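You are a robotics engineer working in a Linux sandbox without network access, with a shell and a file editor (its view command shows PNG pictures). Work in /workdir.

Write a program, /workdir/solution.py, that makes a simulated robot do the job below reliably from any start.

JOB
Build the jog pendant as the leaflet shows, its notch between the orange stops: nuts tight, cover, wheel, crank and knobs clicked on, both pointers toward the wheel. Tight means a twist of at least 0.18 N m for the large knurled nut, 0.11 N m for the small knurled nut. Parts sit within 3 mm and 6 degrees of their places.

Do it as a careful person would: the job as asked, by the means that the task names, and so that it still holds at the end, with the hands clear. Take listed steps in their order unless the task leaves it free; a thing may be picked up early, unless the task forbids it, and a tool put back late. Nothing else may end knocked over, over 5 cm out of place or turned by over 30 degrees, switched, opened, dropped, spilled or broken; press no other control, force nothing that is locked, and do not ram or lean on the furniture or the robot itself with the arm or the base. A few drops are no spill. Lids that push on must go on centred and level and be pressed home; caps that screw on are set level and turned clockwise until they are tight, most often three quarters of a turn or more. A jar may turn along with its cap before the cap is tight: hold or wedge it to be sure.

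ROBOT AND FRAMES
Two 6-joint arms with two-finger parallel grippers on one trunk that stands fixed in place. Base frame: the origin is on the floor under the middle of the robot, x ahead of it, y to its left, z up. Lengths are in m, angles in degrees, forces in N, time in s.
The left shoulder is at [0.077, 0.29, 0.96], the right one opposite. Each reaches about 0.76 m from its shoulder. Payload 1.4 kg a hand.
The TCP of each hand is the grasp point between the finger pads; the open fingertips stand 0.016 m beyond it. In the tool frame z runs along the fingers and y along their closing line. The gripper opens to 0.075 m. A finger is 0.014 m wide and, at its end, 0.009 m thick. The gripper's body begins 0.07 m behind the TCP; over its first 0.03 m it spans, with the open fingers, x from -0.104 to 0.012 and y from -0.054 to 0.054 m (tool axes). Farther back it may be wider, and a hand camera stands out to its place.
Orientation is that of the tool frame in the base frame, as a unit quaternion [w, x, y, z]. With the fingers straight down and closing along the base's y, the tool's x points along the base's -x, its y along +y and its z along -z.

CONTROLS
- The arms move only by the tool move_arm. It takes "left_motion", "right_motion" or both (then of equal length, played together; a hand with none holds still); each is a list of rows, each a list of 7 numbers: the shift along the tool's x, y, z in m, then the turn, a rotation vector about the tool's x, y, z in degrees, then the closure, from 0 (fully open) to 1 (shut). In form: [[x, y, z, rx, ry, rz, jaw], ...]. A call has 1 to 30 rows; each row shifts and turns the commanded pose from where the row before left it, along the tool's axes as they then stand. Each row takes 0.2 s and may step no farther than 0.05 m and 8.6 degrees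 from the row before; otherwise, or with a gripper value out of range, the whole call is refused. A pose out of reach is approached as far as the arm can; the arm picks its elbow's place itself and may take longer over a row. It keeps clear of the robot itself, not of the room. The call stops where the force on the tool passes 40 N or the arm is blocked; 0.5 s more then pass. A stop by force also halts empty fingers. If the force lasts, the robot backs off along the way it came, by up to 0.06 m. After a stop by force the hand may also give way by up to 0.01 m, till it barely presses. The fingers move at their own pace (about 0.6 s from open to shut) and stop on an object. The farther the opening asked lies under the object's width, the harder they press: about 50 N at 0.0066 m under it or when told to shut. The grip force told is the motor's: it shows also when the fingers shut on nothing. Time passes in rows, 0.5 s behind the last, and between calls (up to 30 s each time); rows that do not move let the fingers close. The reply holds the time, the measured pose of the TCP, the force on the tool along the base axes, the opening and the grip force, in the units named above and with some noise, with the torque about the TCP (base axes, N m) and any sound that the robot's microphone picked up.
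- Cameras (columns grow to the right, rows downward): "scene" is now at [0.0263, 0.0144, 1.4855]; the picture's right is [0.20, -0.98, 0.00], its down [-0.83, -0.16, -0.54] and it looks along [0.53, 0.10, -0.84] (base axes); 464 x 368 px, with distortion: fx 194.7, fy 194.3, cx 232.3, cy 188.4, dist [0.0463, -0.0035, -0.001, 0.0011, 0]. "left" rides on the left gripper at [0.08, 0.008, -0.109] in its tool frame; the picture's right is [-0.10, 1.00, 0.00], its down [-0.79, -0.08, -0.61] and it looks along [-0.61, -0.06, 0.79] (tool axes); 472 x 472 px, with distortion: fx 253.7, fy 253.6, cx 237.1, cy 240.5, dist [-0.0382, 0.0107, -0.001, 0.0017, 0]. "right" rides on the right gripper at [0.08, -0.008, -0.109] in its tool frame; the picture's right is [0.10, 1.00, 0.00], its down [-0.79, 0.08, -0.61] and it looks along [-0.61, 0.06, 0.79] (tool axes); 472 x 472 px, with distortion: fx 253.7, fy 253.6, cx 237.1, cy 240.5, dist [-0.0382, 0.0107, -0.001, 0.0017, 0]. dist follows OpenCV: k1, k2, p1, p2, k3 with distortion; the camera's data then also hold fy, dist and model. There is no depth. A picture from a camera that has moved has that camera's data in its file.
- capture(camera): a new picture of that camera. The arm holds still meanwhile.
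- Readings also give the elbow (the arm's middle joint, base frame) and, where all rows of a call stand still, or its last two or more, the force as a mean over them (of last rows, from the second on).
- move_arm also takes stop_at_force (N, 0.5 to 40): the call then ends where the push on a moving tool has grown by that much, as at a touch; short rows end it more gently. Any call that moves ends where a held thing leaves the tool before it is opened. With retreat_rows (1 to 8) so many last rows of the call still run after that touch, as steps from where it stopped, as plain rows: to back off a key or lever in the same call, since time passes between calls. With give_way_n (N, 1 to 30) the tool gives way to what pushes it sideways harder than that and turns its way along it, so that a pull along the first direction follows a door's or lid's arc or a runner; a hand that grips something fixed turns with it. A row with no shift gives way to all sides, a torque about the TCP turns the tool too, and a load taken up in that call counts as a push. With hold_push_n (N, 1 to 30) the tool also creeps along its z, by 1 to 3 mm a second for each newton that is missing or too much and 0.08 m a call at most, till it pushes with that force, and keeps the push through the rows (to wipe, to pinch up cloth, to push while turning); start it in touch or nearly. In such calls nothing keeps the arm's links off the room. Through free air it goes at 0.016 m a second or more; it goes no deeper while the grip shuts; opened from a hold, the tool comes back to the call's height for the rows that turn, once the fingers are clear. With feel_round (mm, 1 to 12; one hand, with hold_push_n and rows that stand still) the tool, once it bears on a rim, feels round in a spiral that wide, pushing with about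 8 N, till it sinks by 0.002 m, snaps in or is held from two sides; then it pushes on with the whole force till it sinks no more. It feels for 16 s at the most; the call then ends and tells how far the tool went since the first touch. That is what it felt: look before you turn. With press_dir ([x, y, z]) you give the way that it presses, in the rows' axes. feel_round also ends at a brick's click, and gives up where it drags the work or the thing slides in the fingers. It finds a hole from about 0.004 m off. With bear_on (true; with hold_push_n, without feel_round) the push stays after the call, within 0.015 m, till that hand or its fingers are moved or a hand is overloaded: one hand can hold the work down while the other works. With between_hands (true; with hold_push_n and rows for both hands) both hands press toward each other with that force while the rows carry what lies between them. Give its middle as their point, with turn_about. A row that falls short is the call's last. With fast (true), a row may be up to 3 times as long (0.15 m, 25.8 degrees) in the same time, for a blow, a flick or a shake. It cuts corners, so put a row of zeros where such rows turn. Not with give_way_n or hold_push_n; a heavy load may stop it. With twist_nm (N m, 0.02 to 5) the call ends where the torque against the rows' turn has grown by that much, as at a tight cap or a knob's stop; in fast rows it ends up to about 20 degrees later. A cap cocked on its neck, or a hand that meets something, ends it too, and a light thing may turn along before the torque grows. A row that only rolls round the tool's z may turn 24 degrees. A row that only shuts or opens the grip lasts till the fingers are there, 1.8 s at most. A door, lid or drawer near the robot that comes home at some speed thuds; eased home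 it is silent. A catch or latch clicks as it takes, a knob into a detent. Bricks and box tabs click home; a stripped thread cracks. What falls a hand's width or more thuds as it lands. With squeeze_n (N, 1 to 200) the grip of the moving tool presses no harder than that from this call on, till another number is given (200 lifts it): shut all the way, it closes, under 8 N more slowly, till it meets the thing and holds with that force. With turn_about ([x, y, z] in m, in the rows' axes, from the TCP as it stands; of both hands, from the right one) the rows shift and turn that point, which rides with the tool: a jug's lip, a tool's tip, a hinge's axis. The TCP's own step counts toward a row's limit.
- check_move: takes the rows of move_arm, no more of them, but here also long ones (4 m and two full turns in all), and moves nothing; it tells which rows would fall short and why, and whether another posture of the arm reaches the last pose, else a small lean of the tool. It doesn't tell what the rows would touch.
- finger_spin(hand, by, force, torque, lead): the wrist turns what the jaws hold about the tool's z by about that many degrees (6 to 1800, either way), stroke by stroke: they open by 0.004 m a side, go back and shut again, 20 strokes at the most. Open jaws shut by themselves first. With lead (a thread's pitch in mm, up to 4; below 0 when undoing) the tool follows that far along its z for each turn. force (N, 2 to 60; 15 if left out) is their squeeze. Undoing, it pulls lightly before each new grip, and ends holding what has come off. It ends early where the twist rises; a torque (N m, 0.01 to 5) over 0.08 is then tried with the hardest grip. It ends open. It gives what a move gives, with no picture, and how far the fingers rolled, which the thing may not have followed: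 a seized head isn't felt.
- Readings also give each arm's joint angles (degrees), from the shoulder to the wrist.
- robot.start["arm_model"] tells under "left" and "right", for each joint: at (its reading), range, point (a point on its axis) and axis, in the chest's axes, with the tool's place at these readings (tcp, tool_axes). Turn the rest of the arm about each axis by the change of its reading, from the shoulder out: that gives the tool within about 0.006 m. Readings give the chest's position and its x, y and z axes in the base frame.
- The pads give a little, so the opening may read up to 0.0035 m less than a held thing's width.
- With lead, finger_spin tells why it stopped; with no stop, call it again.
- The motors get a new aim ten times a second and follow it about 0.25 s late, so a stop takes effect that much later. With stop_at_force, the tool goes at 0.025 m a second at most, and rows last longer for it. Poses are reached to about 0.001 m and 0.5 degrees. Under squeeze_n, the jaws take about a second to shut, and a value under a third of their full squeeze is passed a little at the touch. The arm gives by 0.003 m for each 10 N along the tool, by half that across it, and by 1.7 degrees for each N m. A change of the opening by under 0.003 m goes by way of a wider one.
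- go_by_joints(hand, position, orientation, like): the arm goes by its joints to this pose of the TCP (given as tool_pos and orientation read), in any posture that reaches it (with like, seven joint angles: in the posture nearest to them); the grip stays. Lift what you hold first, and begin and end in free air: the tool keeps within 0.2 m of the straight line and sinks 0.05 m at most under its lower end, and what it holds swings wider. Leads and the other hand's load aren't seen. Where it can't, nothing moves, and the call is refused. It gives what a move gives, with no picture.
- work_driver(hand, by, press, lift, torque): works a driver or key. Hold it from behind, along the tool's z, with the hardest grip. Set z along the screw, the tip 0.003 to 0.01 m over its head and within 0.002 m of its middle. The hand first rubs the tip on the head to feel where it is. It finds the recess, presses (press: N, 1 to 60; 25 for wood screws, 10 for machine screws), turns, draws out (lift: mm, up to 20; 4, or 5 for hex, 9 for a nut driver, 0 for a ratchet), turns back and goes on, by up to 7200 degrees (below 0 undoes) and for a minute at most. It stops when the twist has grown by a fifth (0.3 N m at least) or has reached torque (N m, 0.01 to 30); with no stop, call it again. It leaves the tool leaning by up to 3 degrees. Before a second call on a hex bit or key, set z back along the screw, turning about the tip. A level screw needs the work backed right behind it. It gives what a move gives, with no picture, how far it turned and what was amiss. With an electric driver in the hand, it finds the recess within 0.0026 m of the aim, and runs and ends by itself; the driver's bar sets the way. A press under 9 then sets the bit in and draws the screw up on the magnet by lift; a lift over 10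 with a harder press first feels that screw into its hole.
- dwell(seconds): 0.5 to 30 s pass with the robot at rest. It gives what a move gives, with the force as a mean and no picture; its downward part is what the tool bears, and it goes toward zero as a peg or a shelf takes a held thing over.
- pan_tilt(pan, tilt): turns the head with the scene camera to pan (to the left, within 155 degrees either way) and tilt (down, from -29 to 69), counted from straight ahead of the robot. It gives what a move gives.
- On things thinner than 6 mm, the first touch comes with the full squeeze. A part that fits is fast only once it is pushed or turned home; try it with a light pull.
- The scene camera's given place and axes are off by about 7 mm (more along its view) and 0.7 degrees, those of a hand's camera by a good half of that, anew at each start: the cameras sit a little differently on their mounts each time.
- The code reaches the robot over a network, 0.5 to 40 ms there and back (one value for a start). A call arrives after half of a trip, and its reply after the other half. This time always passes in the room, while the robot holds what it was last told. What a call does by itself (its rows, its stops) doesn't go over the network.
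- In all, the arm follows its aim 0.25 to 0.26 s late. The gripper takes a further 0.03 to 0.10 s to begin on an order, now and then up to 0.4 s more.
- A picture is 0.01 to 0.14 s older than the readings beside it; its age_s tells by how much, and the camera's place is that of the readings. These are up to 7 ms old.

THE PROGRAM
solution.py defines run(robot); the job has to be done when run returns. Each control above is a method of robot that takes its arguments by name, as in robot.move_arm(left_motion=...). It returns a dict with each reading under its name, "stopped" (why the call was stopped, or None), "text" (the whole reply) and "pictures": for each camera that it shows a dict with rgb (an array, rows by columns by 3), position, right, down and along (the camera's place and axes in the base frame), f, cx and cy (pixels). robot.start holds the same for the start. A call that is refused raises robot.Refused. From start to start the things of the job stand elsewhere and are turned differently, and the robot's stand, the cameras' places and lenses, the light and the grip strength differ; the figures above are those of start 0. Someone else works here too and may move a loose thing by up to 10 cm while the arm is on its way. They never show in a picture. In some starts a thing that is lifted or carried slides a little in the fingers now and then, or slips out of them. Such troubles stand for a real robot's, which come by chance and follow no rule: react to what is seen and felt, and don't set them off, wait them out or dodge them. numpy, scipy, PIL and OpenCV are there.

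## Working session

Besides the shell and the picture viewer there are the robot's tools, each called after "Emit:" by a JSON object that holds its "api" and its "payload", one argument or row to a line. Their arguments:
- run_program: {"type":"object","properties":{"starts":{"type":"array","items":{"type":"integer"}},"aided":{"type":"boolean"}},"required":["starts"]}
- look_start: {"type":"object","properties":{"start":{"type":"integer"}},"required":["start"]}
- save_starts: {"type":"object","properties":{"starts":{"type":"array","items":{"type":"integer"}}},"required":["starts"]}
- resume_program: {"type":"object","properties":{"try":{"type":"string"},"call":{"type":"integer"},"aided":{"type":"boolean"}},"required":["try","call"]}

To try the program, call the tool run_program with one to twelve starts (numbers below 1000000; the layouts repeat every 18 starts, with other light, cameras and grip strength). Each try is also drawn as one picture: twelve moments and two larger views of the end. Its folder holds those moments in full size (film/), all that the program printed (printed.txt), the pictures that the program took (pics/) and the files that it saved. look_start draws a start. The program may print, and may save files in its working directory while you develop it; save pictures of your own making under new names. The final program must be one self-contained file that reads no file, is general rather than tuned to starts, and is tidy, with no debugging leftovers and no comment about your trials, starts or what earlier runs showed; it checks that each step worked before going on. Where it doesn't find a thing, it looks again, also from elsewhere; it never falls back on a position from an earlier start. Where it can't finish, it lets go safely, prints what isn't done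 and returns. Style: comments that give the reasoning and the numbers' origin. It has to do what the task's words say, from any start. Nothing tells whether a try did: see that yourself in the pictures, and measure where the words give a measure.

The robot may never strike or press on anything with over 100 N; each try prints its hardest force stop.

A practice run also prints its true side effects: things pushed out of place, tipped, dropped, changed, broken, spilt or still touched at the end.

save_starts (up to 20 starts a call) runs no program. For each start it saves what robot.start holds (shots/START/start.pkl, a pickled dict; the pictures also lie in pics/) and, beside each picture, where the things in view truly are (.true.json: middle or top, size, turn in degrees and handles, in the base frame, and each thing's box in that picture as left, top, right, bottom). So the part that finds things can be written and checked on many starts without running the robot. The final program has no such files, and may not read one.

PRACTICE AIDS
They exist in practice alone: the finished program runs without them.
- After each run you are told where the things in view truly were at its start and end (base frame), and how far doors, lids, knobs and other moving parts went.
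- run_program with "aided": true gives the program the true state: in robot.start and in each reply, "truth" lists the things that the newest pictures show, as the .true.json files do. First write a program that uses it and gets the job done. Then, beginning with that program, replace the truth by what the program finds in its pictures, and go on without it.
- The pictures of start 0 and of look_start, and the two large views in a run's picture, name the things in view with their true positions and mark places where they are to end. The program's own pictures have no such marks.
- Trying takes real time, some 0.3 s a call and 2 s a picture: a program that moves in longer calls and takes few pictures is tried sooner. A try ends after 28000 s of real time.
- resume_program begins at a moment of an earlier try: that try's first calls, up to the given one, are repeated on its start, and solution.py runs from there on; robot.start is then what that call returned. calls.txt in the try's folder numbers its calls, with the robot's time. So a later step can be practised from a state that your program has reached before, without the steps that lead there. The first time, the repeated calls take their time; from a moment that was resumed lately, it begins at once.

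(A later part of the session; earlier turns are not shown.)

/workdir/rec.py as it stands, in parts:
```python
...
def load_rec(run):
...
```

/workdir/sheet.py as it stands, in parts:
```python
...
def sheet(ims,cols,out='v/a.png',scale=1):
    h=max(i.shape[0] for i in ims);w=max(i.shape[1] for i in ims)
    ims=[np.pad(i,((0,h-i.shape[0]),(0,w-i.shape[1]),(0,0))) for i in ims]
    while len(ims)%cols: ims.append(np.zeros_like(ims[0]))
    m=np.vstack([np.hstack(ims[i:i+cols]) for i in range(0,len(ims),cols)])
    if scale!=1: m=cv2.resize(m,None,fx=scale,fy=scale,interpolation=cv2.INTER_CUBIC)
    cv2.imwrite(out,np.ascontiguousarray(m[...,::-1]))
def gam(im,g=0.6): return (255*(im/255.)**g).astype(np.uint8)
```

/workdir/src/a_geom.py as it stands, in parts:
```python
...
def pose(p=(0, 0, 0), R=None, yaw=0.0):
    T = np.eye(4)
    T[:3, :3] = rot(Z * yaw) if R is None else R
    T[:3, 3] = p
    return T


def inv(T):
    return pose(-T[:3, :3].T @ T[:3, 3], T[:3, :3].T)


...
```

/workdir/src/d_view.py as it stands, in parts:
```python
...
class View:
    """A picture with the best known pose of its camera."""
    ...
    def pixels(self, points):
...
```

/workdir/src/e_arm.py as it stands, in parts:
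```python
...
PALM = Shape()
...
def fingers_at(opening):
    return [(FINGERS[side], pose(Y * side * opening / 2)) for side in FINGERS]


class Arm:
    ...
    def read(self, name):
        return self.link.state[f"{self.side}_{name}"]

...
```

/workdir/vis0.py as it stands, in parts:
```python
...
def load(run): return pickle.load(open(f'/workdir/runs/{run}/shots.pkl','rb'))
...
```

```bash
cd /workdir; cat src/a_geom.py src/b_shape.py src/c_parts.py src/d_view.py
```

```text
import itertools

import cv2
import numpy as np
from scipy.spatial import ConvexHull
from scipy.spatial.transform import Rotation

cv2.setNumThreads(1)

# ---------------------------------------------------------------------------
# Poses. Lengths are in mm and angles in degrees; a pose is a 4 x 4 matrix.
# ---------------------------------------------------------------------------

X, Y, Z = np.eye(3)


def vec(*values):
    return np.array(values, float)


def unit(v):
    return v / np.linalg.norm(v, axis=-1, keepdims=True)


def rot(rotvec):
    return cv2.Rodrigues(np.radians(np.asarray(rotvec, float)))[0]


def rotvec(R):
    return Rotation.from_matrix(R).as_rotvec(degrees=True)


def pose(p=(0, 0, 0), R=None, yaw=0.0):
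    T = np.eye(4)
    T[:3, :3] = rot(Z * yaw) if R is None else R
    T[:3, 3] = p
    return T


def inv(T):
    return pose(-T[:3, :3].T @ T[:3, 3], T[:3, :3].T)


def apply(T, points):
    return np.asarray(points, float) @ T[:3, :3].T + T[:3, 3]


def nudged(T, d):
    """T shifted by d[:3] and turned about its own origin by d[3:]."""
    return pose(T[:3, 3] + d[:3], rot(d[3:]) @ T[:3, :3])


def gap(A, B):
    """The nudge that takes B to A."""
    return np.r_[A[:3, 3] - B[:3, 3], rotvec(A[:3, :3] @ B[:3, :3].T)]


def shifted(T, d):
    return pose(T[:3, 3] + d, T[:3, :3])


def wrap(angle, period=360.0):
    return (angle + period / 2) % period - period / 2


def yaw_of(T):
    return np.degrees(np.arctan2(T[1, 0], T[0, 0]))


def angle_between(a, b):
    return np.degrees(np.arctan2(np.linalg.norm(np.cross(a, b)), np.dot(a, b)))


def tilt_of(T):
    return angle_between(T[:3, 2], Z)


def swing(a, b):
    """The shortest rotation that takes direction a to b."""
    axis = np.cross(a, b)
    return rot(axis / (np.linalg.norm(axis) + 1e-12) * angle_between(a, b))


# ---------------------------------------------------------------------------
# Shapes: the edges a camera can see of a thing, and the solids that hide them.
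# ---------------------------------------------------------------------------

class Shape:
    STEP = 2.0   # spacing of the points along an edge, 3 to 4 px at the fingertips

    def __init__(self):
        self.points, self.tangents = np.zeros((0, 3)), np.zeros((0, 3))
        self.rounds = []                 # cones, whose outline depends on the view
        self.planes, self.firsts = np.zeros((0, 4)), []
        self.corners = np.zeros((0, 3))
        self.spots, self.colours = np.zeros((0, 3)), []

    def _add(self, points, tangents):
        self.points = np.vstack([self.points, points])
        self.tangents = np.vstack([self.tangents, tangents])

    def line(self, a, b):
        a, b = vec(*a), vec(*b)
        n = max(1, int(np.linalg.norm(b - a) / self.STEP - 0.37))
        along = np.linspace(0, 1, n + 2)[1:-1, None]
        self._add(a + along * (b - a), np.tile(unit(b - a), (n, 1)))

    def loop(self, corners):
        for a, b in zip(corners, list(corners[1:]) + [corners[0]]):
            self.line(a, b)

    def rect(self, x0, x1, y0, y1, z):
        self.loop([(x0, y0, z), (x1, y0, z), (x1, y1, z), (x0, y1, z)])

    @staticmethod
    def _around(axis, n):
        u = unit(np.cross(axis, Y))
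        angles = np.linspace(0, 2 * np.pi, n, endpoint=False)[:, None]
        return np.cos(angles) * u + np.sin(angles) * np.cross(axis, u)

    def circle(self, centre, radius, axis=Z):
        out = self._around(axis, max(12, int(2 * np.pi * radius / self.STEP)))
        self._add(centre + radius * out, np.cross(axis, out))

    def solid(self, corners):
        """A convex body that hides what lies behind it."""
        corners = np.asarray(corners, float)
        planes = ConvexHull(corners).equations
        planes = planes[np.unique(planes.round(5), axis=0, return_index=True)[1]]
        self.firsts.append(len(self.planes))
        self.planes = np.vstack([self.planes, planes])
        self.corners = np.vstack([self.corners, corners])

    def prism(self, near, far):
        self.solid(list(near) + list(far))
        self.loop(near)
        self.loop(far)
        for a, b in zip(near, far):
            self.line(a, b)

    def box(self, x0, x1, y0, y1, z0, z1, edges=True):
        low, high = ([(x0, y0, z), (x1, y0, z), (x1, y1, z), (x0, y1, z)] for z in (z0, z1))
        if edges:
            self.prism(low, high)
        else:
            self.solid(low + high)

    def cone(self, start, length, r0, r1=None, axis=Z, rims=(True, True)):
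        start, r1 = vec(*start), r0 if r1 is None else r1
        ends = ((start, r0), (start + length * axis, r1))
        self.solid(np.vstack([c + r * self._around(axis, 16) for c, r in ends]))
        self.rounds.append((start, length, r0, r1, axis))
        for (centre, radius), wanted in zip(ends, rims):
            if wanted:
                self.circle(centre, radius, axis)

    def paint(self, colour, points):
        """Spots on the surface that should show this colour."""
        self.spots = np.vstack([self.spots, points])
        self.colours += [colour] * len(points)

    def edges_from(self, eye):
        """Edge points and their directions, with the cones' outlines as seen from eye."""
        points, tangents = [self.points], [self.tangents]
        for start, length, r0, r1, axis in self.rounds:
            height = (eye - start) @ axis
            out = eye - start - height * axis
            cos = (r0 + (r1 - r0) * height / length) / (np.linalg.norm(out) + 1e-9)
            if abs(cos) < 0.95:
                n = max(2, int(length / self.STEP * 1.4))
                along = np.linspace(0, 1, n + 2)[1:-1, None]
                for side in (1, -1):
                    e = cos * unit(out) + side * np.sqrt(1 - cos ** 2) * np.cross(axis, unit(out))
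                    a, b = start + r0 * e, start + length * axis + r1 * e
                    points.append(a + along * (b - a))
                    tangents.append(np.tile(unit(b - a), (n, 1)))
        return np.vstack(points), np.vstack(tangents)

    def hides(self, points, eye, grow=-0.08):
        """Which points are hidden from eye (all in this shape's frame) by its solids."""
        if not self.firsts or not len(points):
            return np.zeros(len(points), bool)
        at_point = points @ self.planes[:, :3].T + self.planes[:, 3] - grow
        slope = self.planes[:, :3] @ eye + self.planes[:, 3] - grow - at_point
        crossing = -at_point / np.where(np.abs(slope) < 1e-9, 1e-9, slope)
        enter = np.maximum.reduceat(np.where(slope <= -1e-9, crossing, 0), self.firsts, axis=1)
        leave = np.minimum.reduceat(np.where(slope > -1e-9, crossing, 1), self.firsts, axis=1)
        return (np.maximum(enter, 0) < np.minimum(leave, 1)).any(axis=1)


def cradle_shape():
    s = Shape()
    s.box(-94.8, 94.8, -49.95, 49.95, 3, 13.8)
    def section(inner):
        return [(inner, 13.8), (inner + 7.85, 13.8), (inner + 7.85, 23), (inner + 1.7, 23), (inner, 19.8)]
    for sx, sy in itertools.product((-1, 1), repeat=2):
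        s.prism(*[[(sx * x, sy * y, z) for x, z in section(78.7)] for y in (14.1, 28)])
        s.prism(*[[(sx * x, sy * y, z) for y, z in section(29.65)] for x in (50, 74)])
    return s


CRADLE = cradle_shape()

# ---------------------------------------------------------------------------
# Pictures, and fitting shapes to their edges.
# ---------------------------------------------------------------------------

class View:
    """A picture with the best known pose of its camera."""

    def __init__(self, picture, cam=None):
        self.f = vec(picture["f"], picture.get("fy", picture["f"]))
        self.centre = vec(picture["cx"], picture["cy"])
        self.dist = vec(*picture.get("dist", [0] * 5))
        axes = np.column_stack([picture[k] for k in ("right", "down", "along")])
        self.told = pose(1000 * vec(*picture["position"]), Rotation.from_matrix(axes).as_matrix())
        self.cam = self.told if cam is None else cam
        self.image = cv2.GaussianBlur(picture["rgb"].astype(np.float32), (0, 0), 0.6)
        self.size = vec(*self.image.shape[1::-1])
        self.gripper = []     # (shape, pose in the camera's frame) of what rides with the camera
        self.maps = {}

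    def pixels(self, points):
        p = (points - self.cam[:3, 3]) @ self.cam[:3, :3]
        depth = np.maximum(p[..., 2], 1.0)
        x, y = p[..., 0] / depth, p[..., 1] / depth
        r2 = np.minimum(x * x + y * y, 4.0)
        k1, k2, p1, p2, k3 = self.dist
        gain = 1 + r2 * (k1 + r2 * (k2 + r2 * k3))
        return self.centre + self.f * np.stack([x * gain + 2 * p1 * x * y + p2 * (r2 + 2 * x * x),
                                                y * gain + 2 * p2 * x * y + p1 * (r2 + 2 * y * y)], -1)

    def rays(self, pixels):
        xy = ((np.asarray(pixels, float) - self.centre) / self.f).reshape(-1, 1, 2)
        xy = cv2.undistortPoints(xy, np.eye(3), self.dist)[:, 0]
        return unit(np.c_[xy, np.ones(len(xy))]) @ self.cam[:3, :3].T

    def on_plane(self, pixels, z):
        rays = self.rays(pixels)
        return self.cam[:3, 3] + rays * (z - self.cam[2, 3]) / np.minimum(rays[:, 2:], -1e-3)

    def sees(self, points, bodies=(), own=(), gripper=True):
        """Which points are in the picture and hidden neither by the bodies nor by their own shape."""
        uv = self.pixels(points)
        seen = ((uv > 3) & (uv < self.size - 4)).all(axis=1)
        # Other bodies are grown a little, since an edge next to their outline is blurred into it.
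        screens = [(s, T, -0.08) for s, T in own] + [(s, T, -0.25) for s, T in bodies]
        screens += [(s, self.cam @ T, 0.8) for s, T in self.gripper if gripper]
        for shape, T, grow in screens:
            back = inv(T)
            seen[seen] = ~shape.hides(apply(back, points[seen]), apply(back, self.cam[:3, 3]), grow)
        return seen

    def edges(self, own, bodies=(), gripper=True):
        """The visible edge points of the (shape, pose) pairs in own, their pixels and normals."""
        points, tangents = [], []
        for shape, T in own:
            p, t = shape.edges_from(apply(inv(T), self.cam[:3, 3]))
            points.append(apply(T, p))
            tangents.append(t @ T[:3, :3].T)
        points, tangents = np.vstack(points), np.vstack(tangents)
        side_on = np.linalg.norm(np.cross(tangents, unit(points - self.cam[:3, 3])), axis=1) > 0.2
        keep = side_on & self.sees(points, bodies, own, gripper)
        points, tangents = points[keep], tangents[keep]
        uv = self.pixels(points)
        along = unit(self.pixels(points + 0.1 * tangents) - uv + 1e-12)
        return points, uv, along[:, ::-1] * (-1, 1)

    def sample(self, image, uv):
        uv = np.asarray(uv, np.float32)
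        return cv2.remap(image, uv[..., 0], uv[..., 1], cv2.INTER_LINEAR, borderMode=cv2.BORDER_REPLICATE)

    def steps(self, uv, normals, reach):
        """Where the picture has a step along each normal, and how distinct it is (0 to 1)."""
        offsets = np.arange(-reach - 1, reach + 1.01, 0.5)
        across = uv[:, None] + offsets[None, :, None] * normals[:, None]
        along = (normals[:, ::-1] * (1, -1))[:, None]
        profile = sum(self.sample(self.image, across + k * along) for k in (-1.2, 0, 1.2)) / 3
        slope = np.linalg.norm(profile[:, 2:] - profile[:, :-2], axis=2)
        a, b, c = slope[:, :-2], slope[:, 1:-1], slope[:, 2:]
        peak = (b >= a) & (b > c)
        at = offsets[2:-2] + 0.25 * peak * (a - c) / np.minimum(a - 2 * b + c, -1e-6)
        return at, peak * distinctness(b, profile[:, 2:-2].mean(axis=2))


def distinctness(slope, level):
    """Relative contrast, saturating, so that faint edges on black count and glints do not dominate."""
    contrast = np.maximum(slope - 1.2, 0) / (level + 25)     # 1.2 grey levels a pixel is grain
    return contrast / (contrast + 0.08)


def spread(*sd, axes=None):
    """The information matrix of a pose with these standard deviations along and about the axes."""
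    R = np.kron(np.eye(2), np.eye(3) if axes is None else axes[:3, :3])
    return R @ np.diag(1 / np.square(sd)) @ R.T


class Fit:
    """A fitted pose T, the share of its edges that were found, and the picture's information on it."""

    def __init__(self, T, support=0.0, count=0, information=np.zeros((6, 6))):
        self.T, self.support, self.count, self.information = T, support, count, information


def fit_edges(views, members, T, prior, bodies=(), reach=6.0, mean=None, gripper=True):
    """Move the rigid group of (shape, pose in the group) from T until its edges lie on the pictures'.

    Each edge point is drawn to the steps near it, within a range that shrinks from reach to a pixel.
    The prior (an information matrix) ties the pose to mean, which is T unless given.
    """
    mean = T if mean is None else mean
    for search in [reach / 2 ** k for k in range(4) if reach / 2 ** k > 3] + [3.0]:
        tracks = []
        for view in views:
            points, uv, normals = view.edges([(s, T @ M) for s, M in members], bodies, gripper)
            if len(points) >= 6:
                pull = np.column_stack([((view.pixels(points + 0.01 * e) - uv) * normals).sum(1) / 0.01
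                                        for e in (X, Y, Z)])
                tracks.append((view, apply(inv(T), points), uv, normals, pull,
                               *view.steps(uv, normals, search)))
        if not tracks:
            return Fit(T)
        for sigma in np.geomspace(search / 2, max(0.7, search / 4), 5):
            H, g, found = np.zeros((6, 6)), np.zeros(6), []
            for view, local, uv, normals, pull, at, strength in tracks:
                points = apply(T, local)
                off = at - ((view.pixels(points) - uv) * normals).sum(1)[:, None]
                share = strength * np.exp(-0.5 * (off / sigma) ** 2)
                total = share.sum(1)
                weight = total / (total + 0.25)
                J = np.c_[pull, np.radians(np.cross(points - T[:3, 3], pull))]
                H += (J.T * weight) @ J
                g += J.T @ (weight * (share * off).sum(1) / (total + 1e-9))
                found.append(weight)
            T = nudged(T, np.linalg.solve(H + prior, g - prior @ gap(T, mean)))
    found = np.concatenate(found)
    return Fit(T, found.mean(), len(found), H)


def edge_maps(view):
    """For each of eight directions, how distinct an edge runs within about a pixel."""
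    if "edges" not in view.maps:
        gx, gy = (cv2.Sobel(view.image, cv2.CV_32F, *d) / 8 for d in ((1, 0), (0, 1)))
        xx, xy, yy = (gx * gx).sum(2), (gx * gy).sum(2), (gy * gy).sum(2)
        strength = distinctness(np.sqrt(xx + yy), view.image.mean(axis=2))
        maps = []
        for angle in np.arange(8) * np.pi / 8:
            c, s = float(np.cos(angle)), float(np.sin(angle))
            aligned = (c * c * xx + 2 * c * s * xy + s * s * yy) / (xx + yy + 1e-6)
            maps.append(cv2.blur(cv2.dilate(strength * aligned ** 4, np.ones((2, 2), np.uint8)), (2, 2), anchor=(0, 0)))
        view.maps["edges"] = np.array(maps)
    return view.maps["edges"]


def slide(layers, which, uv, reach, step):
    """The mean of layers[which] at the pixels uv, for every shift of them within reach."""
    shifts = np.arange(-reach, reach + 1, step)
    at = np.round(uv).astype(int)
    rows = np.clip(at[:, 1, None] + shifts, 0, layers.shape[1] - 1)
    columns = np.clip(at[:, 0, None] + shifts, 0, layers.shape[2] - 1)
    return layers[which[:, None, None], rows[:, :, None], columns[:, None, :]].mean(axis=0), shifts


def edge_scores(view, uv, normals, reach, step):
    every = max(1, len(uv) // 150)
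    directions = np.round(np.arctan2(normals[:, 1], normals[:, 0]) / (np.pi / 8)).astype(int) % 8
    return slide(edge_maps(view), directions[::every], uv[::every], reach, step)


def best_shift(view, members, poses, reach, gripper=True):
    """Of the poses, each swung round the camera by up to reach pixels, the one on the most edges."""
    best = (0.0, poses[0])
    for T in poses:
        _, uv, normals = view.edges([(s, T @ M) for s, M in members], gripper=gripper)
        if len(uv) >= 10:
            scores, shifts = edge_scores(view, uv, normals, reach, 1 if reach < 15 else 2)
            row, column = np.unravel_index(scores.argmax(), scores.shape)
            if scores[row, column] > best[0]:
                middle = uv.mean(axis=0)
                R, eye = swing(*view.rays([middle, middle + shifts[[column, row]]])), view.cam[:3, 3]
                best = (scores[row, column], pose(eye - R @ eye, R) @ T)
    return best[1]
```

```bash
cd /workdir; cat src/e_arm.py src/z_dev.py t_collect.py rec.py sheet.py vis0.py
```

```text
# ---------------------------------------------------------------------------
# The arms.
# ---------------------------------------------------------------------------

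DOWN = np.diag([-1.0, 1.0, -1.0])     # fingers straight down, closing along the base's y
FULL_OPENING, TIP = 75.0, 16.0        # from the gripper's data: its span, and the tips beyond the TCP


def hand_pose(p, yaw=0.0, lean=0.0):
    """A tool pose with the fingers down, turned by yaw, their tips leaning away from the camera."""
    return pose(p, rot(Z * yaw) @ rot(-Y * lean) @ DOWN)


def finger_shape(side):
    """One finger (inner face at y = 0) in the tool's frame, with the edges of its outline."""
    def mirrored(*points):
        return [(x, side * y, z) for x, y, z in points]
    s = Shape()
    inner = mirrored((5.4, 0.1, 16), (-5.4, 0.1, 16), (-16.95, 0, 3), (-42.3, 1.7, -25))
    outer = mirrored((5.4, 0.1, 16), (5.4, 2.85, 16), (5.7, 7.55, -11.3), (5.85, 21.5, -45))
    for chain in (inner, outer):
        for a, b in zip(chain, chain[1:]):
            s.line(a, b)
    s.solid(inner[:3] + outer[1:3] + mirrored((-5.4, 2.85, 16), (5.7, 0, -11.3), (-30, 0.5, -11.3), (-30, 7.5, -11.3)))
    s.solid(mirrored(*[(x, y, z) for z, back, thick in ((-11.3, -30, 7.55), (-70, -83, 32))
                       for x in (5.9, back) for y in (0.5, thick)]))
    return s


FINGERS = {side: finger_shape(side) for side in (-1, 1)}
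PALM = Shape()
PALM.box(-104, 13, -75, 75, -140, -58, edges=False)


def fingers_at(opening):
    return [(FINGERS[side], pose(Y * side * opening / 2)) for side in FINGERS]


class Arm:
    """One arm, commanded in true poses.

    The readings are off by several degrees, which is modelled as an offset for each joint and a shift
    of the arm's foot. Both are fitted to pictures in which the cradle gives the camera's true pose.
    """

    JOINTS = [0, 1, 3, 4, 5, 6]       # the third of the seven readings is a dummy

    def __init__(self, link, side):
        self.link, self.side = link, side
        model, chest = link.state["arm_model"][side], 1000 * vec(*link.state["chest position"])
        self.zero, self.range = (np.array(model[k], float)[self.JOINTS] for k in ("at", "range"))
        self.pivots = 1000 * np.array(model["point"])[self.JOINTS] + chest
        self.axes = unit(np.array(model["axis"], float)[self.JOINTS])
        self.home = pose(1000 * vec(*model["tcp"]) + chest,
                         Rotation.from_matrix(np.array(model["tool_axes"]).T).as_matrix())
        self.errors = np.zeros(9)     # six joint offsets and the foot's shift
        self.sightings = []
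        self.mount = inv(self.told()) @ View(link.state["pictures"][side]).told
        self.span = FULL_OPENING      # the opening last asked for

    def read(self, name):
        return self.link.state[f"{self.side}_{name}"]

    def joints(self):
        return np.array(self.read("joint angles"), float)[self.JOINTS]

    def opening(self):
        return 1000 * self.read("opening")

    def told(self):
        w, x, y, z = self.read("orientation")
        return pose(1000 * vec(*self.read("tool_pos")), Rotation.from_quat([x, y, z, w]).as_matrix())

    def chain(self, q):
        """The tool's pose at these joint angles, and its nudge for a degree of each joint."""
        T, axes, pivots = np.eye(4), [], []
        for axis, pivot, angle in zip(self.axes, self.pivots, q - self.zero):
            axes.append(T[:3, :3] @ axis)
            pivots.append(apply(T, pivot))
            R = rot(axis * angle)
            T = T @ pose(pivot - R @ pivot, R)
        T = T @ self.home
        return T, np.vstack([np.radians(np.cross(axes, T[:3, 3] - pivots)).T, np.transpose(axes)])

    def true_pose(self, q):
        return shifted(self.chain(q + self.errors[:6])[0], self.errors[6:])

    def tool(self):
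        return self.true_pose(self.joints())

    def solve(self, T, margin=3.0):
        """The joint readings that put the tool truly at T, or None where that is out of reach."""
        low, high = self.range[:, 0] + margin, self.range[:, 1] - margin
        low[2] += 8      # a nearly straight elbow sags and answers badly
        out = T[:3, 3] - self.pivots[0]
        q = vec(self.axes[0, 2] * np.degrees(np.arctan2(out[1], out[0])), 45, 70, 50, 90, 0)
        goal, weights = shifted(T, -self.errors[6:]), vec(1, 1, 1, 5, 5, 5)
        for _ in range(40):
            now, J = self.chain(q + self.errors[:6])
            miss, J = gap(goal, now) * weights, J * weights[:, None]
            if np.linalg.norm(miss) < 0.02:
                q[5] = wrap(q[5])
                return q if low[5] <= q[5] <= high[5] else None
            step = np.linalg.solve(J.T @ J + 0.01 * np.eye(6), J.T @ miss)
            q = q + step * min(1.0, 30 / np.abs(step).max())
            q[:5] = np.clip(q[:5], low[:5], high[:5])
        return None

    def learn(self, q, cam):
        """Refit the arm's errors with one more true camera pose."""
        self.sightings.append((q, cam))
        prior = np.diag(1 / vec(1.5, 1, 1, 4, 4, 5, 20, 10, 10) ** 2)
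        for _ in range(3):
            H, g = prior.copy(), -prior @ self.errors
            for angles, seen in self.sightings:
                T, J = self.chain(angles + self.errors[:6])
                scale = 1 / vec(1, 1, 1, 0.3, 0.3, 0.3)     # what play in the joints leaves over
                miss = gap(seen @ inv(self.mount), shifted(T, self.errors[6:])) * scale
                J = np.c_[J, np.eye(6, 3)] * scale[:, None]
                weight = 1 / (1 + miss @ miss / 20) if len(self.sightings) > 3 else 1.0
                H += weight * J.T @ J
                g += weight * J.T @ miss
            self.errors += np.linalg.solve(H, g)

    def look(self):
        view = View(self.link.picture(self.side), self.tool() @ self.mount)
        view.joints = self.joints()
        self.mask(view, self.opening())
        return view

    def mask(self, view, opening):
        view.gripper = [(s, inv(self.mount) @ T) for s, T in fingers_at(opening) + [(PALM, pose())]]

    def send(self, rows, **options):
        """Play the rows; returns why the arm stopped early, or None."""
        for k in range(0, len(rows), 30):
            stopped = self.link.call("move_arm", **{f"{self.side}_motion": rows[k:k + 30]}, **options)["stopped"]
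            if stopped:
                return stopped
        return None

    def row(self, step=None):
        step = pose() if step is None else step
        return [float(v) for v in (*step[:3, 3] / 1000, *rotvec(step[:3, :3]), 1 - self.span / FULL_OPENING)]

    def rows_to(self, poses, pace=35.0):
        """Rows along straight lines through the true poses, turning the way the joints allow."""
        rows, q = [], self.joints()
        for goal in poses:
            target = self.solve(goal, margin=1.0)
            if target is None:
                raise Trouble(f"the {self.side} arm cannot reach {np.round(goal[:3, 3])}")
            a, b = self.chain(q)[0], self.chain(target)[0]
            turns = [self.chain(q + t * (target - q))[0] for t in np.linspace(0, 1, 7)]
            turn = 6 * max(np.linalg.norm(gap(u, v)[3:]) for u, v in zip(turns, turns[1:]))
            count = int(max(np.linalg.norm(b[:3, 3] - a[:3, 3]) / pace, turn / 8.0)) + 1
            last = a
            for t in np.arange(1, count + 1) / count:
                now = pose(a[:3, 3] + t * (b[:3, 3] - a[:3, 3]), self.chain(q + t * (target - q))[0][:3, :3])
                rows.append(self.row(inv(last) @ now))
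                last = now
            q = target
        return rows

    def move(self, *poses, pace=35.0, **options):
        return self.send(self.rows_to(poses, pace), **options)

    def jaws(self, span, **options):
        self.span = float(np.clip(span, 0, FULL_OPENING))
        return self.send([self.row()], **options)


class Link:
    """The robot, with its newest readings."""

    def __init__(self, robot):
        self.robot, self.state = robot, dict(robot.start)

    def call(self, name, **arguments):
        reply = getattr(self.robot, name)(**arguments)
        self.state.update(reply)
        return reply

    def picture(self, camera):
        return self.robot.capture(camera=camera)["pictures"][camera]


class Trouble(Exception):
    """A step cannot be done the way it was tried."""


# ======================= DEV ONLY =======================
import pickle as _pickle, time as _time, traceback as _tb
class _Rec:
    def __init__(s,robot):
        s._r=robot; s.start=robot.start; s.Refused=robot.Refused; s.log=[('start',{},s._strip(robot.start))]; s.n=0; s.npic=0
    def _strip(s,r):
        r=dict(r)
        if 'pictures' in r: r['pictures']={c:{k:v for k,v in p.items() if k!='rgb'} for c,p in r['pictures'].items()}
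        return r
    def __getattr__(s,name):
        def f(**k):
            r=getattr(s._r,name)(**k); s.log.append((name,k,s._strip(r))); s.n+=1
            if name=='capture': s.npic+=1; r['pictures'][k['camera']]['index']=s.npic
            if 'time_s' in r: s.t=r['time_s']
            return r
        return f
    t=0
REC=None; MARKS=[]
def dev_run(robot,main):
    global REC
    REC=_Rec(robot); np.set_printoptions(precision=2,suppress=True,linewidth=200); t0=_time.time(); c0=_time.process_time()
    try: main(REC)
    except Exception: print(_tb.format_exc()[-1200:])
    _pickle.dump(dict(log=REC.log,marks=MARKS),open('rec.pkl','wb'))
    print('real %.0f cpu %.0f'%(_time.time()-t0,_time.process_time()-c0))
def main(robot):
    link=Link(robot); arms={h:Arm(link,h) for h in('left','right')}
    truth=robot.start['truth']
    for h,a in arms.items(): a.move(hand_pose([230,300 if h=='left' else -340,950]))
    r=robot.capture(camera='scene')
    T={(t['name'],tuple(t['centre'])):t for t in truth+r['truth'] if 'yaw' in t}
    CR=[450,80 if robot.start['head pan, tilt'][1]>55 else 30,740]; C=pose(CR)
    for h,a in arms.items():
        sg=1 if h=='left' else -1
        a.move(hand_pose(C[:3,3]+[-40,sg*50,150]))
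        vs=[]
        for op in(75,40):
            a.jaws(op); v=a.look()
            tool=a.tool()
            T0=best_shift(v,fingers_at(a.opening()),[tool],14,gripper=False)
            f=fit_edges([v],fingers_at(a.opening()),pose(T0[:3,3],tool[:3,:3]),spread(4,4,4,.25,.25,.25),mean=tool,reach=8,gripper=False)
            a.mount=inv(f.T)@v.cam; print(h,f.support,a.mount[:3,3])
        a.jaws(75)
        for d,yaw,lean in [((-40,0,150),0,0),((30,0,110),0,0),((0,0,110),-sg*70,0),((0,0,120),sg*50,5),((70,0,100),0,0),((0,sg*90,150),-sg*30,0),((-20,-sg*30,90),-sg*20,20),((50,0,140),-sg*110,0)]:
            G=hand_pose(C[:3,3]+d,yaw,lean)
            if a.solve(G) is None: continue
            a.move(G); v=a.look(); T0=C
            if len(a.sightings)<2:
                e=v.cam[:3,3]; ax=unit(C[:3,3]-e)
                T0=best_shift(v,[(CRADLE,pose())],[pose(e-rot(ax*k)@e+ax*dd,rot(ax*k))@C for k in range(-9,10,3) for dd in(-8,0,8)],40)
            f=fit_edges([v],[(CRADLE,pose())],T0,spread(20,20,20,5,5,5),reach=10)
            cam=C@inv(f.T)@v.cam; pass
            a.learn(v.joints,cam)
        print(a.errors)
        for t in T.values():
            c=np.array(t['centre'])*1000
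            if t['name'] in('leaflet','handwheel pendant','assembly cradle') or (h=='left')!=(c[1]>CR[1]): continue
            big=max(t['size'])>0.1
            for az,tilt,dist in ([(-70,25,150),(0,25,160),(70,25,150),(-110,0,170),(-30,0,180),(40,0,180),(110,0,170)] if big else [(-70,38,105),(0,38,105),(70,38,105),(-30,5,150),(40,5,150)]):
                if h=='left' and c[1]>CR[1]+220 and az<-35: az=-35;tilt=min(tilt,20)
                R=hand_pose([0,0,0],az-sg*15,tilt)[:3,:3]
                G=pose(c-dist*R@rot(-Y*20)@Z-R@a.mount[:3,3],R); G[2,3]=max(G[2,3],815)
                if a.solve(G) is None: continue
                now=a.tool()
                ups=[pose([*P[:2,3],850],P[:3,:3]) for P in(now,G)]
                if any(a.solve(u,1.0) is None for u in ups): continue
                a.move(*ups,G); v=a.look()
                MARKS.append(('part',t,REC.npic,v.cam,a.mount,a.opening(),h))
        now=a.tool(); a.move(pose([*now[:2,3],880],now[:3,:3]),hand_pose([230,300 if h=='left' else -340,950]))
def run(robot): dev_run(robot,main)
import pickle,glob,json,cv2,numpy as np
np.set_printoptions(precision=2,suppress=True,linewidth=200)
def load_rec(run):
    R=pickle.load(open(f'/workdir/runs/{run}/rec.pkl','rb'))
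    files=sorted([f for f in glob.glob(f'/workdir/runs/{run}/pics/*.png') if not f.split('/')[-1].startswith('000_')],key=lambda f:int(f.split('/')[-1].split('_')[0]))
    caps=[l for l in R['log'] if l[0]=='capture']
    files=files[len(files)-len(caps):]
    def pic(i):
        l=caps[i-1]; p=dict(l[2]['pictures'][l[1]['camera']]); p['rgb']=cv2.imread(files[i-1])[...,::-1].copy(); p['index']=i; return p
    R['pic']=pic; R['caps']=caps; R['files']=files
    return R
import pickle,sys,cv2,numpy as np
def load(run): return pickle.load(open(f'runs/{run}/shots.pkl','rb'))
def sheet(ims,cols,out='v/a.png',scale=1):
    h=max(i.shape[0] for i in ims);w=max(i.shape[1] for i in ims)
    ims=[np.pad(i,((0,h-i.shape[0]),(0,w-i.shape[1]),(0,0))) for i in ims]
    while len(ims)%cols: ims.append(np.zeros_like(ims[0]))
    m=np.vstack([np.hstack(ims[i:i+cols]) for i in range(0,len(ims),cols)])
    if scale!=1: m=cv2.resize(m,None,fx=scale,fy=scale,interpolation=cv2.INTER_CUBIC)
    cv2.imwrite(out,np.ascontiguousarray(m[...,::-1]))
def gam(im,g=0.6): return (255*(im/255.)**g).astype(np.uint8)
# dev version of the view / edge matcher used for measuring
exec(open('/workdir/src/a_geom.py').read()); exec(open('/workdir/src/b_shape.py').read())
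import pickle
def load(run): return pickle.load(open(f'/workdir/runs/{run}/shots.pkl','rb'))
def toolT(read,h):
    q=read[h+'_orientation']
    return pose(np.array(read[h+'_tool_pos'])*1000,Rotation.from_quat([*q[1:],q[0]]).as_matrix())
class View0:
    def __init__(s,pic):
        s.rgb=pic['rgb']; s.f=np.array([pic['f'],pic['fy']]); s.c=np.array([pic['cx'],pic['cy']]); s.dist=np.array(pic['dist'],float)
        s.K=np.array([[s.f[0],0,s.c[0]],[0,s.f[1],s.c[1]],[0,0,1]])
        s.T=pose(np.array(pic['position'])*1000,Rotation.from_matrix(np.c_[pic['right'],pic['down'],pic['along']]).as_matrix())
        s.img=cv2.GaussianBlur(s.rgb.astype(np.float32),(0,0),0.6)
        s.free=np.ones(s.rgb.shape[:2],bool)
    def px(s,P):
        z=np.maximum(P[...,2],1); x=P[...,0]/z; y=P[...,1]/z
        r2=np.minimum(x*x+y*y,4); k1,k2,p1,p2,k3=s.dist
        g=1+r2*(k1+r2*(k2+r2*k3))
        return np.stack([x*g+2*p1*x*y+p2*(r2+2*x*x),y*g+p1*(r2+2*y*y)+2*p2*x*y],-1)*s.f+s.c
    def ray(s,uv):
        xy=cv2.undistortPoints(np.array(uv,float).reshape(-1,1,2),s.K,s.dist)[:,0]
        return np.c_[xy,np.ones(len(xy))]
    def inside(s,uv):
        h,w=s.free.shape
        ok=(uv[:,0]>3)&(uv[:,0]<w-4)&(uv[:,1]>3)&(uv[:,1]<h-4)
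        i=np.clip(np.round(uv).astype(int),0,[w-1,h-1])
        return ok&s.free[i[:,1],i[:,0]]
    def edges(s,shape,Tco):
        eye=inv(Tco)[:3,3]
        P,D=shape.edges_from(eye)
        Pc=apply(Tco,P); uv=s.px(Pc); t=s.px(Pc+0.1*D@Tco[:3,:3].T)-uv
        ok=s.inside(uv)&(Pc[:,2]>20)&~shape.hides(P,eye)&(np.linalg.norm(t,axis=1)*Pc[:,2]/s.f[0]>0.02)
        t=unit(t+1e-12)
        return P,ok,uv,np.c_[-t[:,1],t[:,0]]
    def profile(s,uv,n,reach):
        o=np.arange(-reach-1,reach+1.01,0.5); t=np.c_[n[:,1],-n[:,0]]
        v=0
        for k in(-1.2,0,1.2):
            m=((uv+k*t)[:,None]+o[None,:,None]*n[:,None]).astype(np.float32)
            v=v+cv2.remap(s.img,m[...,0],m[...,1],cv2.INTER_LINEAR,borderMode=cv2.BORDER_REPLICATE)/3
        g=np.linalg.norm(v[:,2:]-v[:,:-2],axis=2); lev=v[:,1:-1].mean(2)
        a,b,c=g[:,:-2],g[:,1:-1],g[:,2:]
        peak=(b>=a)&(b>c)
        at=o[2:-2]+0.25*(a-c)/np.minimum(a-2*b+c,-1e-6)*peak
        con=np.maximum(b-1.2,0)/(lev[:,1:-1]+25)
        return at,peak*con/(con+0.08)
def soft(at,st,moved,sig):
    r=at-moved[:,None]
    w=st*np.exp(-0.5*(r/sig)**2)
    tot=w.sum(1)
    return (w*r).sum(1)/(tot+1e-9),tot/(tot+0.25)
def fit_pose(v,shape,Tco,reach=8,prior=None,final=0.8):
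    T0=Tco
    for rch in ([reach,reach/2,3] if reach>5 else [reach,3]):
        P,ok,uv,n=v.edges(shape,Tco); P,uv,n=P[ok],uv[ok],n[ok]
        if len(P)<8: return Tco,0,np.zeros((6,6))
        at,st=v.profile(uv,n,rch)
        for sig in np.geomspace(rch/2,max(final,rch/5),6):
            Pc=apply(Tco,P); u=v.px(Pc)
            r,w=soft(at,st,((u-uv)*n).sum(1),sig)
            g=np.stack([((v.px(Pc+0.01*e)-u)*n).sum(1)/0.01 for e in np.eye(3)],1)
            J=np.c_[g,np.radians(np.cross(Pc-Tco[:3,3],g))]
            H=(J*w[:,None]).T@J
            L=np.diag(1/np.array(prior if prior is not None else [20,20,20,10,10,10.])**2)
            Tco=nudged(Tco,np.linalg.solve(H+L,J.T@(w*r)-L@gap(Tco,T0)))
    return Tco,w.mean(),H
def overlay(v,items,scale=3,crop=None,g=0.55):
    im=(255*(v.rgb/255.)**g).astype(np.uint8)
    im=cv2.resize(im,None,fx=scale,fy=scale,interpolation=cv2.INTER_CUBIC)
    U=[]
    for shape,T in items:
        P,ok,uv,n=v.edges(shape,T); U.append(uv[ok])
        for u in uv[ok]: cv2.circle(im,tuple(np.round(((u+0.5)*scale-0.5)*8).astype(int)),6,(255,0,255),-1,cv2.LINE_AA,3)
    if crop is not None and len(np.vstack(U)):
        U=np.vstack(U); a=np.maximum(U.min(0)-crop,0)*scale; b=(U.max(0)+crop)*scale
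        im=im[int(a[1]):int(b[1]),int(a[0]):int(b[0])]
    return im[::-1,::-1]
def edge_maps(v,spread=2):
    gx=cv2.Sobel(v.img,cv2.CV_32F,1,0)/8; gy=cv2.Sobel(v.img,cv2.CV_32F,0,1)/8
    lev=v.img.mean(2)+25; out=[]
    mag=np.sqrt((gx*gx+gy*gy).sum(2))+1e-6
    con=np.maximum(mag-1.2,0)/lev; con=con/(con+0.08)*v.free
    for a in np.arange(8)*np.pi/8:
        d=np.linalg.norm(gx*np.float32(np.cos(a))+gy*np.float32(np.sin(a)),axis=2)/mag
        m=(con*d**8).astype(np.float32)
        out.append(cv2.GaussianBlur(cv2.dilate(m,np.ones((spread+1,spread+1),np.uint8)),(0,0),spread/2))
    return np.array(out)
def coarse(v,shape,cands,reach,step=2,maps=None):
    maps=edge_maps(v) if maps is None else maps
    M=np.pad(maps,((0,0),(reach,reach),(reach,reach)))
    best=(-1,None)
    for T in cands:
        P,ok,uv,n=v.edges(shape,T)
        if ok.sum()<10: continue
        uv,n=uv[ok],n[ok]; k=max(1,len(uv)//200); uv,n=uv[::k],n[::k]
        b=np.round(np.arctan2(n[:,1],n[:,0])/(np.pi/8)).astype(int)%8; i=np.round(uv).astype(int)
        S=sum(M[bb,y:y+2*reach+1:step,x:x+2*reach+1:step] for bb,(x,y) in zip(b,i))/len(b)
        j=np.unravel_index(S.argmax(),S.shape)
        if S[j]>best[0]:
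            c=uv.mean(0); a,bb=v.ray([c,c+np.array([j[1],j[0]])*step-reach])
            best=(S[j],pose(R=swing(a,bb))@T)
    return best
def bundle(make,par,free,obs,iters=5,reach=2.5,verbose=True):
    """obs: list of [view,Tco,prior_sd or None]"""
    par=dict(par); T0=[o[1] for o in obs]
    for it in range(iters):
        sh=make(par); shs=[make({**par,k:par[k]+1e-3}) for k in free]
        A=np.eye(len(free))*1.0; b=np.zeros(len(free)); keep=[]; rs=[]
        for o,t0 in zip(obs,T0):
            v,T=o[0],o[1]
            P,ok,uv,n=v.edges(sh,T); eye=inv(T)[:3,3]
            uv,n=uv[ok],n[ok]; Pc=apply(T,P[ok])
            at,st=v.profile(uv,n,reach); r,w=soft(at,st,np.zeros(len(uv)),max(0.7,reach/2*0.8**it))
            g=np.stack([((v.px(Pc+0.01*e)-uv)*n).sum(1)/0.01 for e in np.eye(3)],1)
            J=np.c_[g,np.radians(np.cross(Pc-T[:3,3],g))]
            Jp=[]
            for s2 in shs:
                P2=s2.edges_from(eye)[0]
                Jp.append((((P2-P)[ok]@T[:3,:3].T)*g).sum(1)/1e-3 if len(P2)==len(P) else np.zeros(len(uv)))
            Jp=np.array(Jp).T.reshape(len(uv),-1)
            L=o[2] if len(o)>2 else np.eye(6)*1e-2
            H=(J*w[:,None]).T@J+L; C=(J*w[:,None]).T@Jp; gg=J.T@(w*r)-L@gap(T,t0)
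            A+=(Jp*w[:,None]).T@Jp-C.T@np.linalg.solve(H,C); b+=Jp.T@(w*r)-C.T@np.linalg.solve(H,gg)
            keep.append((H,C,gg)); rs.append((np.sqrt((w*r*r).sum()/w.sum()),w.mean()))
        d=np.linalg.solve(A,b)*1.3
        for k,x in zip(free,d): par[k]+=x
        for o,(H,C,gg) in zip(obs,keep): o[1]=nudged(o[1],np.linalg.solve(H,gg-C@d))
    if verbose: print('rms,w',np.mean(rs,0).round(2),' '.join(f'{k}={par[k]:.2f}({s:.2f})' for k,s in zip(free,0.5*np.sqrt(np.diag(np.linalg.inv(A))))))
    return par
from sheet import sheet
def gripper_free(v,opening=75):
    v.free[335:]=False
    for poly in ([(172,205),(60,335),(200,335),(190,205)],[(298,195),(305,335),(455,335),(415,275),(318,195)]):
        m=np.zeros(v.free.shape,np.uint8); cv2.fillPoly(m,[np.array(poly)],1); v.free&=cv2.dilate(m,np.ones((17,17),np.uint8))==0
```

```bash
cd /workdir; ls v | head -80; cat leaf.py; python3 -c "
import json
t=json.load(open('shots/0/pics/000_scene.true.json')) if __import__('os').path.exists('shots/0/pics/000_scene.true.json') else None
print(t)
"; ls shots/0 shots/0/pics; cat runs/010_start4/printed.txt | tail -40
```

```text
a.png
b.png
m0.png
m1.png
import cv2,glob,numpy as np,json
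f=sorted(glob.glob('runs/005_start0/pics/0[1-9]*.png'))
print(f)
ims=[cv2.imread(x)[::-1,::-1][200:] for x in f]
m=np.vstack([np.hstack(ims[0:3]),np.hstack(ims[3:6]),np.hstack(ims[6:9])])
cv2.imwrite('v/a.png',cv2.resize(m,None,fx=1.4,fy=1.4,interpolation=cv2.INTER_CUBIC))
{'time_s': 0.0, 'things': [{'name': 'back shell', 'centre': [0.497, 0.197, 0.749], 'size': [0.058, 0.156, 0.018], 'yaw': -94.0, 'tilt': 0, 'foot_top_z': [0.74, 0.758], 'box': [201, 189, 217, 201]}, {'name': 'circuit board', 'centre': [0.616, 0.274, 0.749], 'size': [0.049, 0.132, 0.018], 'yaw': 23.0, 'tilt': 0, 'foot_top_z': [0.74, 0.757], 'box': [190, 160, 198, 169]}, {'name': 'round encoder', 'centre': [0.598, 0.035, 0.763], 'size': [0.036, 0.035, 0.046], 'yaw': -24.0, 'tilt': 0, 'foot_top_z': [0.74, 0.786], 'box': [247, 167, 255, 176]}, {'name': 'rotary switch', 'centre': [0.663, 0.052, 0.76], 'size': [0.02, 0.02, 0.04], 'yaw': -23.0, 'tilt': 0, 'foot_top_z': [0.74, 0.78], 'box': [247, 157, 253, 164]}, {'name': 'rotary switch', 'centre': [0.478, 0.364, 0.76], 'size': [0.02, 0.02, 0.04], 'yaw': -60.0, 'tilt': 0, 'foot_top_z': [0.74, 0.78], 'box': [173, 177, 180, 185]}, {'name': 'cable gland', 'centre': [0.423, 0.379, 0.747], 'size': [0.019, 0.036, 0.014], 'yaw': 69.0, 'tilt': 0, 'foot_top_z': [0.74, 0.753], 'box': [165, 188, 173, 196]}, {'name': 'scale ring', 'centre': [0.393, -0.11, 0.745], 'size': [0.055, 0.055, 0.006], 'yaw': -97.0, 'tilt': 5, 'foot_top_z': [0.739, 0.752], 'box': [272, 211, 287, 224]}, {'name': 'front cover', 'centre': [0.448, -0.022, 0.746], 'size': [0.058, 0.156, 0.013], 'yaw': -87.0, 'tilt': 0, 'foot_top_z': [0.74, 0.753], 'box': [251, 185, 268, 220]}, {'name': 'large knurled nut', 'centre': [0.429, -0.113, 0.748], 'size': [0.027, 0.025, 0.008], 'yaw': 62.0, 'tilt': 19, 'foot_top_z':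 [0.738, 0.757], 'box': [278, 206, 284, 212]}, {'name': 'hand wheel', 'centre': [0.513, -0.101, 0.747], 'size': [0.046, 0.046, 0.014], 'yaw': -82.0, 'tilt': 0, 'foot_top_z': [0.74, 0.754], 'box': [274, 187, 285, 197]}, {'name': 'small knurled nut', 'centre': [0.462, -0.16, 0.744], 'size': [0.024, 0.022, 0.008], 'yaw': -20.0, 'tilt': 0, 'foot_top_z': [0.74, 0.748], 'box': [289, 202, 295, 207]}, {'name': 'small knurled nut', 'centre': [0.533, -0.179, 0.744], 'size': [0.024, 0.022, 0.008], 'yaw': -121.0, 'tilt': 0, 'foot_top_z': [0.74, 0.748], 'box': [294, 189, 300, 194]}, {'name': 'selector knob', 'centre': [0.561, -0.014, 0.748], 'size': [0.021, 0.02, 0.016], 'yaw': -85.0, 'tilt': 0, 'foot_top_z': [0.74, 0.755]}, {'name': 'selector knob', 'centre': [0.661, 0.006, 0.748], 'size': [0.021, 0.02, 0.016], 'yaw': -90.0, 'tilt': 0, 'foot_top_z': [0.74, 0.755]}, {'name': 'assembly cradle', 'centre': [0.45, 0.08, 0.752], 'size': [0.1, 0.19, 0.023], 'yaw': -90.0, 'tilt': 0, 'foot_top_z': [0.74, 0.763], 'box': [221, 178, 251, 220]}, {'name': 'handwheel pendant', 'centre': [0.46, -0.668, 1.022], 'size': [0.073, 0.201, 0.03], 'yaw': -94.0, 'tilt': 45, 'foot_top_z': [0.939, 1.105]}]}
shots/0:
pics
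start.pkl

shots/0/pics:
000_left.json
000_left.png
000_left.true.json
000_right.json
000_right.png
000_right.true.json
000_scene.json
000_scene.png
000_scene.true.json
left 0.7712753492920492 [  77.58   10.06 -104.36]
left 0.7666451494905292 [  77.33    9.93 -104.12]
[-0.78 -0.12  1.2   0.14 -0.54 -0.14  2.07 -1.49  2.2 ]
right 0.7417308444767575 [  73.74  -11.99 -105.31]
right 0.7393763284758951 [  73.79  -11.98 -104.74]
[-1.08  0.58  0.44  6.16 -1.24 -0.88 23.17 -2.14 -1.85]
real 190 cpu 9
```

View /workdir/start0/pics/000_scene.png

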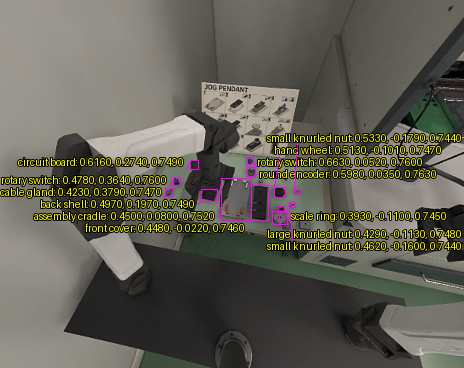

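```bash
cd /workdir; cat > parts_data.py <<'EOF'
from rec import *
from sheet import sheet,gam
for f in ('a_geom','b_shape','c_parts','d_view','e_arm'): exec(open(f'/workdir/src/{f}.py').read())
RUNS=['009_start5','010_start0','010_start4']
RECS={r:load_rec(r) for r in RUNS}
def part_views(name):
    out=[]
    for r,R in RECS.items():
        for m in R['marks']:
            if m[0]=='part' and m[1]['name']==name:
                p=R['pic'](m[2]); v=View(p,m[3]); v.rgb=p['rgb']; v.gripper=[(s,inv(m[4])@T) for s,T in fingers_at(m[5])+[(PALM,pose())]]
                v.truth=m[1]; v.run=r; v.index=m[2]; out.append(v)
    return out
def crop(v,c,half,scale,g=0.6,im=None):
    uv=v.pixels(np.array(c)[None])[0]
    M=np.array([[-scale,0,half*scale+scale*uv[0]],[0,-scale,half*scale+scale*uv[1]]],float)
    return cv2.warpAffine(gam(v.rgb,g),M,(int(2*half*scale),int(2*half*scale)),flags=cv2.INTER_CUBIC),M
if __name__=='__main__':
    import collections
    for r,R in RECS.items():
        print(r,collections.Counter((m[1]['name'],tuple(m[1]['centre']),m[1]['yaw'],m[1]['tilt']) for m in R['marks']))
    vs=part_views('back shell')
    ims=[crop(v,np.array(v.truth['centre'])*1000,170,1.5,0.5)[0] for v in vs[:12]]
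    sheet(ims,4)
EOF
python3 parts_data.py
```

```text
Traceback (most recent call last):
  File "/workdir/parts_data.py", line 21, in <module>
    print(r,collections.Counter((m[1]['name'],tuple(m[1]['centre']),m[1]['yaw'],m[1]['tilt']) for m in R['marks']))
            ~~~~~~~~~~~~~~~~~~~^^^^^^^^^^^^^^^^^^^^^^^^^^^^^^^^^^^^^^^^^^^^^^^^^^^^^^^^^^^^^^^^^^^^^^^^^^^^^^^^^^^
  File "/workdir/parts_data.py", line 21, in <genexpr>
    print(r,collections.Counter((m[1]['name'],tuple(m[1]['centre']),m[1]['yaw'],m[1]['tilt']) for m in R['marks']))
                                 ~~~~^^^^^^^^
TypeError: string indices must be integers, not 'str'
```

View /workdir/v/a.png

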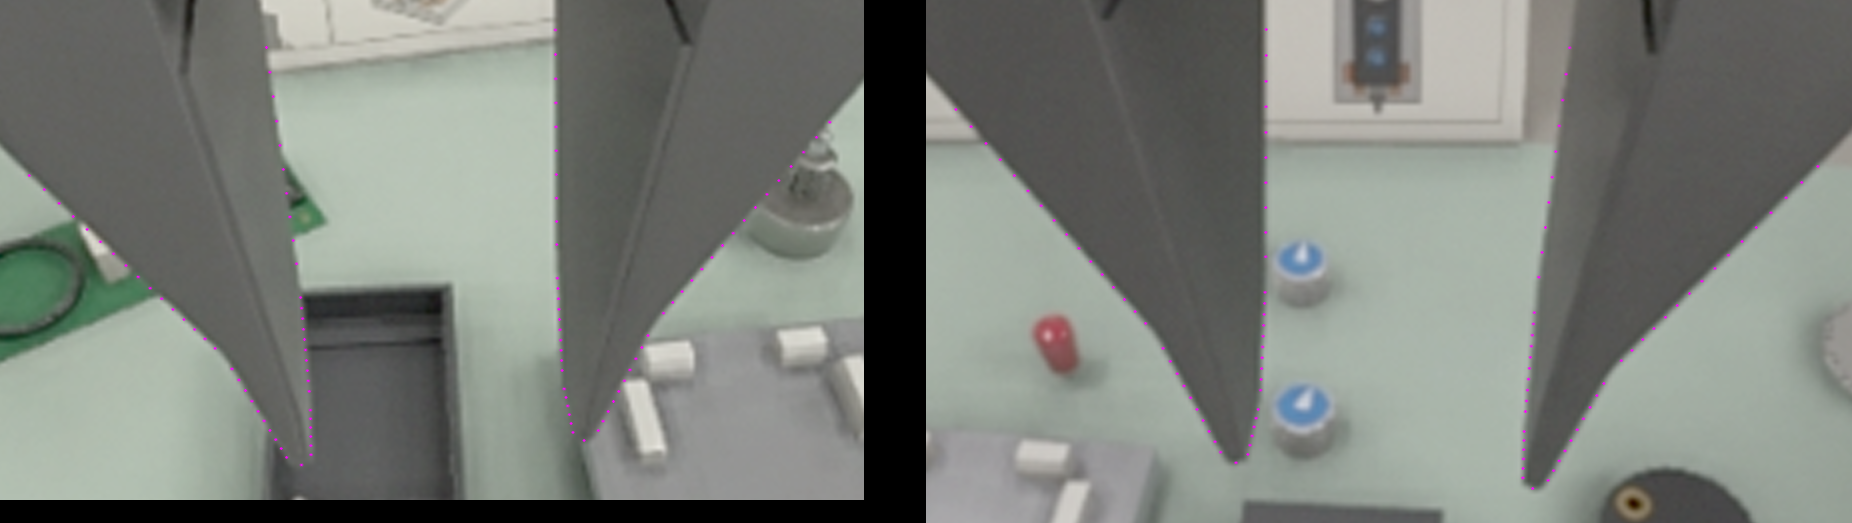

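```bash
cd /workdir; sed -i "s/for m in R\['marks'\]))/for m in R['marks'] if m[0]=='part'))/" parts_data.py; python3 parts_data.py
```

```text
009_start5 Counter({('back shell', (0.39, 0.247, 0.749), -100.0, 0): 7, ('circuit board', (0.395, 0.4, 0.762), -133.0, 12): 7, ('board rest', (0.354, 0.348, 0.748), -82.0, 0): 6, ('rotary switch', (0.524, 0.233, 0.76), 132.0, 0): 5, ('round encoder', (0.526, 0.483, 0.763), -7.0, 0): 4, ('cable gland', (0.547, 0.351, 0.747), -97.0, 0): 4, ('rotary switch', (0.549, 0.421, 0.76), 86.0, 0): 3})
010_start0 Counter({('back shell', (0.497, 0.197, 0.749), -94.0, 0): 7, ('board rest', (0.425, 0.29, 0.748), -90.0, 0): 7, ('rotary switch', (0.478, 0.364, 0.76), -60.0, 0): 5, ('cable gland', (0.423, 0.379, 0.747), 69.0, 0): 5, ('circuit board', (0.616, 0.274, 0.749), 23.0, 0): 2})
010_start4 Counter({('back shell', (0.397, 0.166, 0.749), -87.0, 0): 7, ('circuit board', (0.471, 0.305, 0.765), -85.0, 0): 7, ('board rest', (0.464, 0.274, 0.748), -85.0, 0): 7, ('front cover', (0.444, -0.083, 0.746), 92.0, 0): 6, ('cable gland', (0.356, 0.392, 0.747), 84.0, 0): 5, ('scale ring', (0.461, -0.18, 0.743), 37.0, 0): 5, ('large knurled nut', (0.5, -0.16, 0.744), -107.0, 0): 5, ('crank handle', (0.437, -0.297, 0.746), -114.0, 86): 5, ('small knurled nut', (0.444, -0.278, 0.744), -86.0, 0): 5, ('crank block', (0.38, -0.26, 0.747), -90.0, 0): 5, ('ring peg', (0.385, -0.175, 0.748), -90.0, 0): 5, ('rotary switch', (0.53, 0.202, 0.76), 98.0, 0): 4, ('hand wheel', (0.565, -0.211, 0.747), -87.0, 0): 4, ('round encoder', (0.533, 0.126, 0.763), 172.0, 0): 3, ('rotary switch', (0.586, 0.332, 0.76), -138.0, 0): 3, ('small knurled nut', (0.6, -0.267, 0.744), -123.0, 0): 3, ('selector knob', (0.586, -0.013, 0.748), 83.0, 0): 1})
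```

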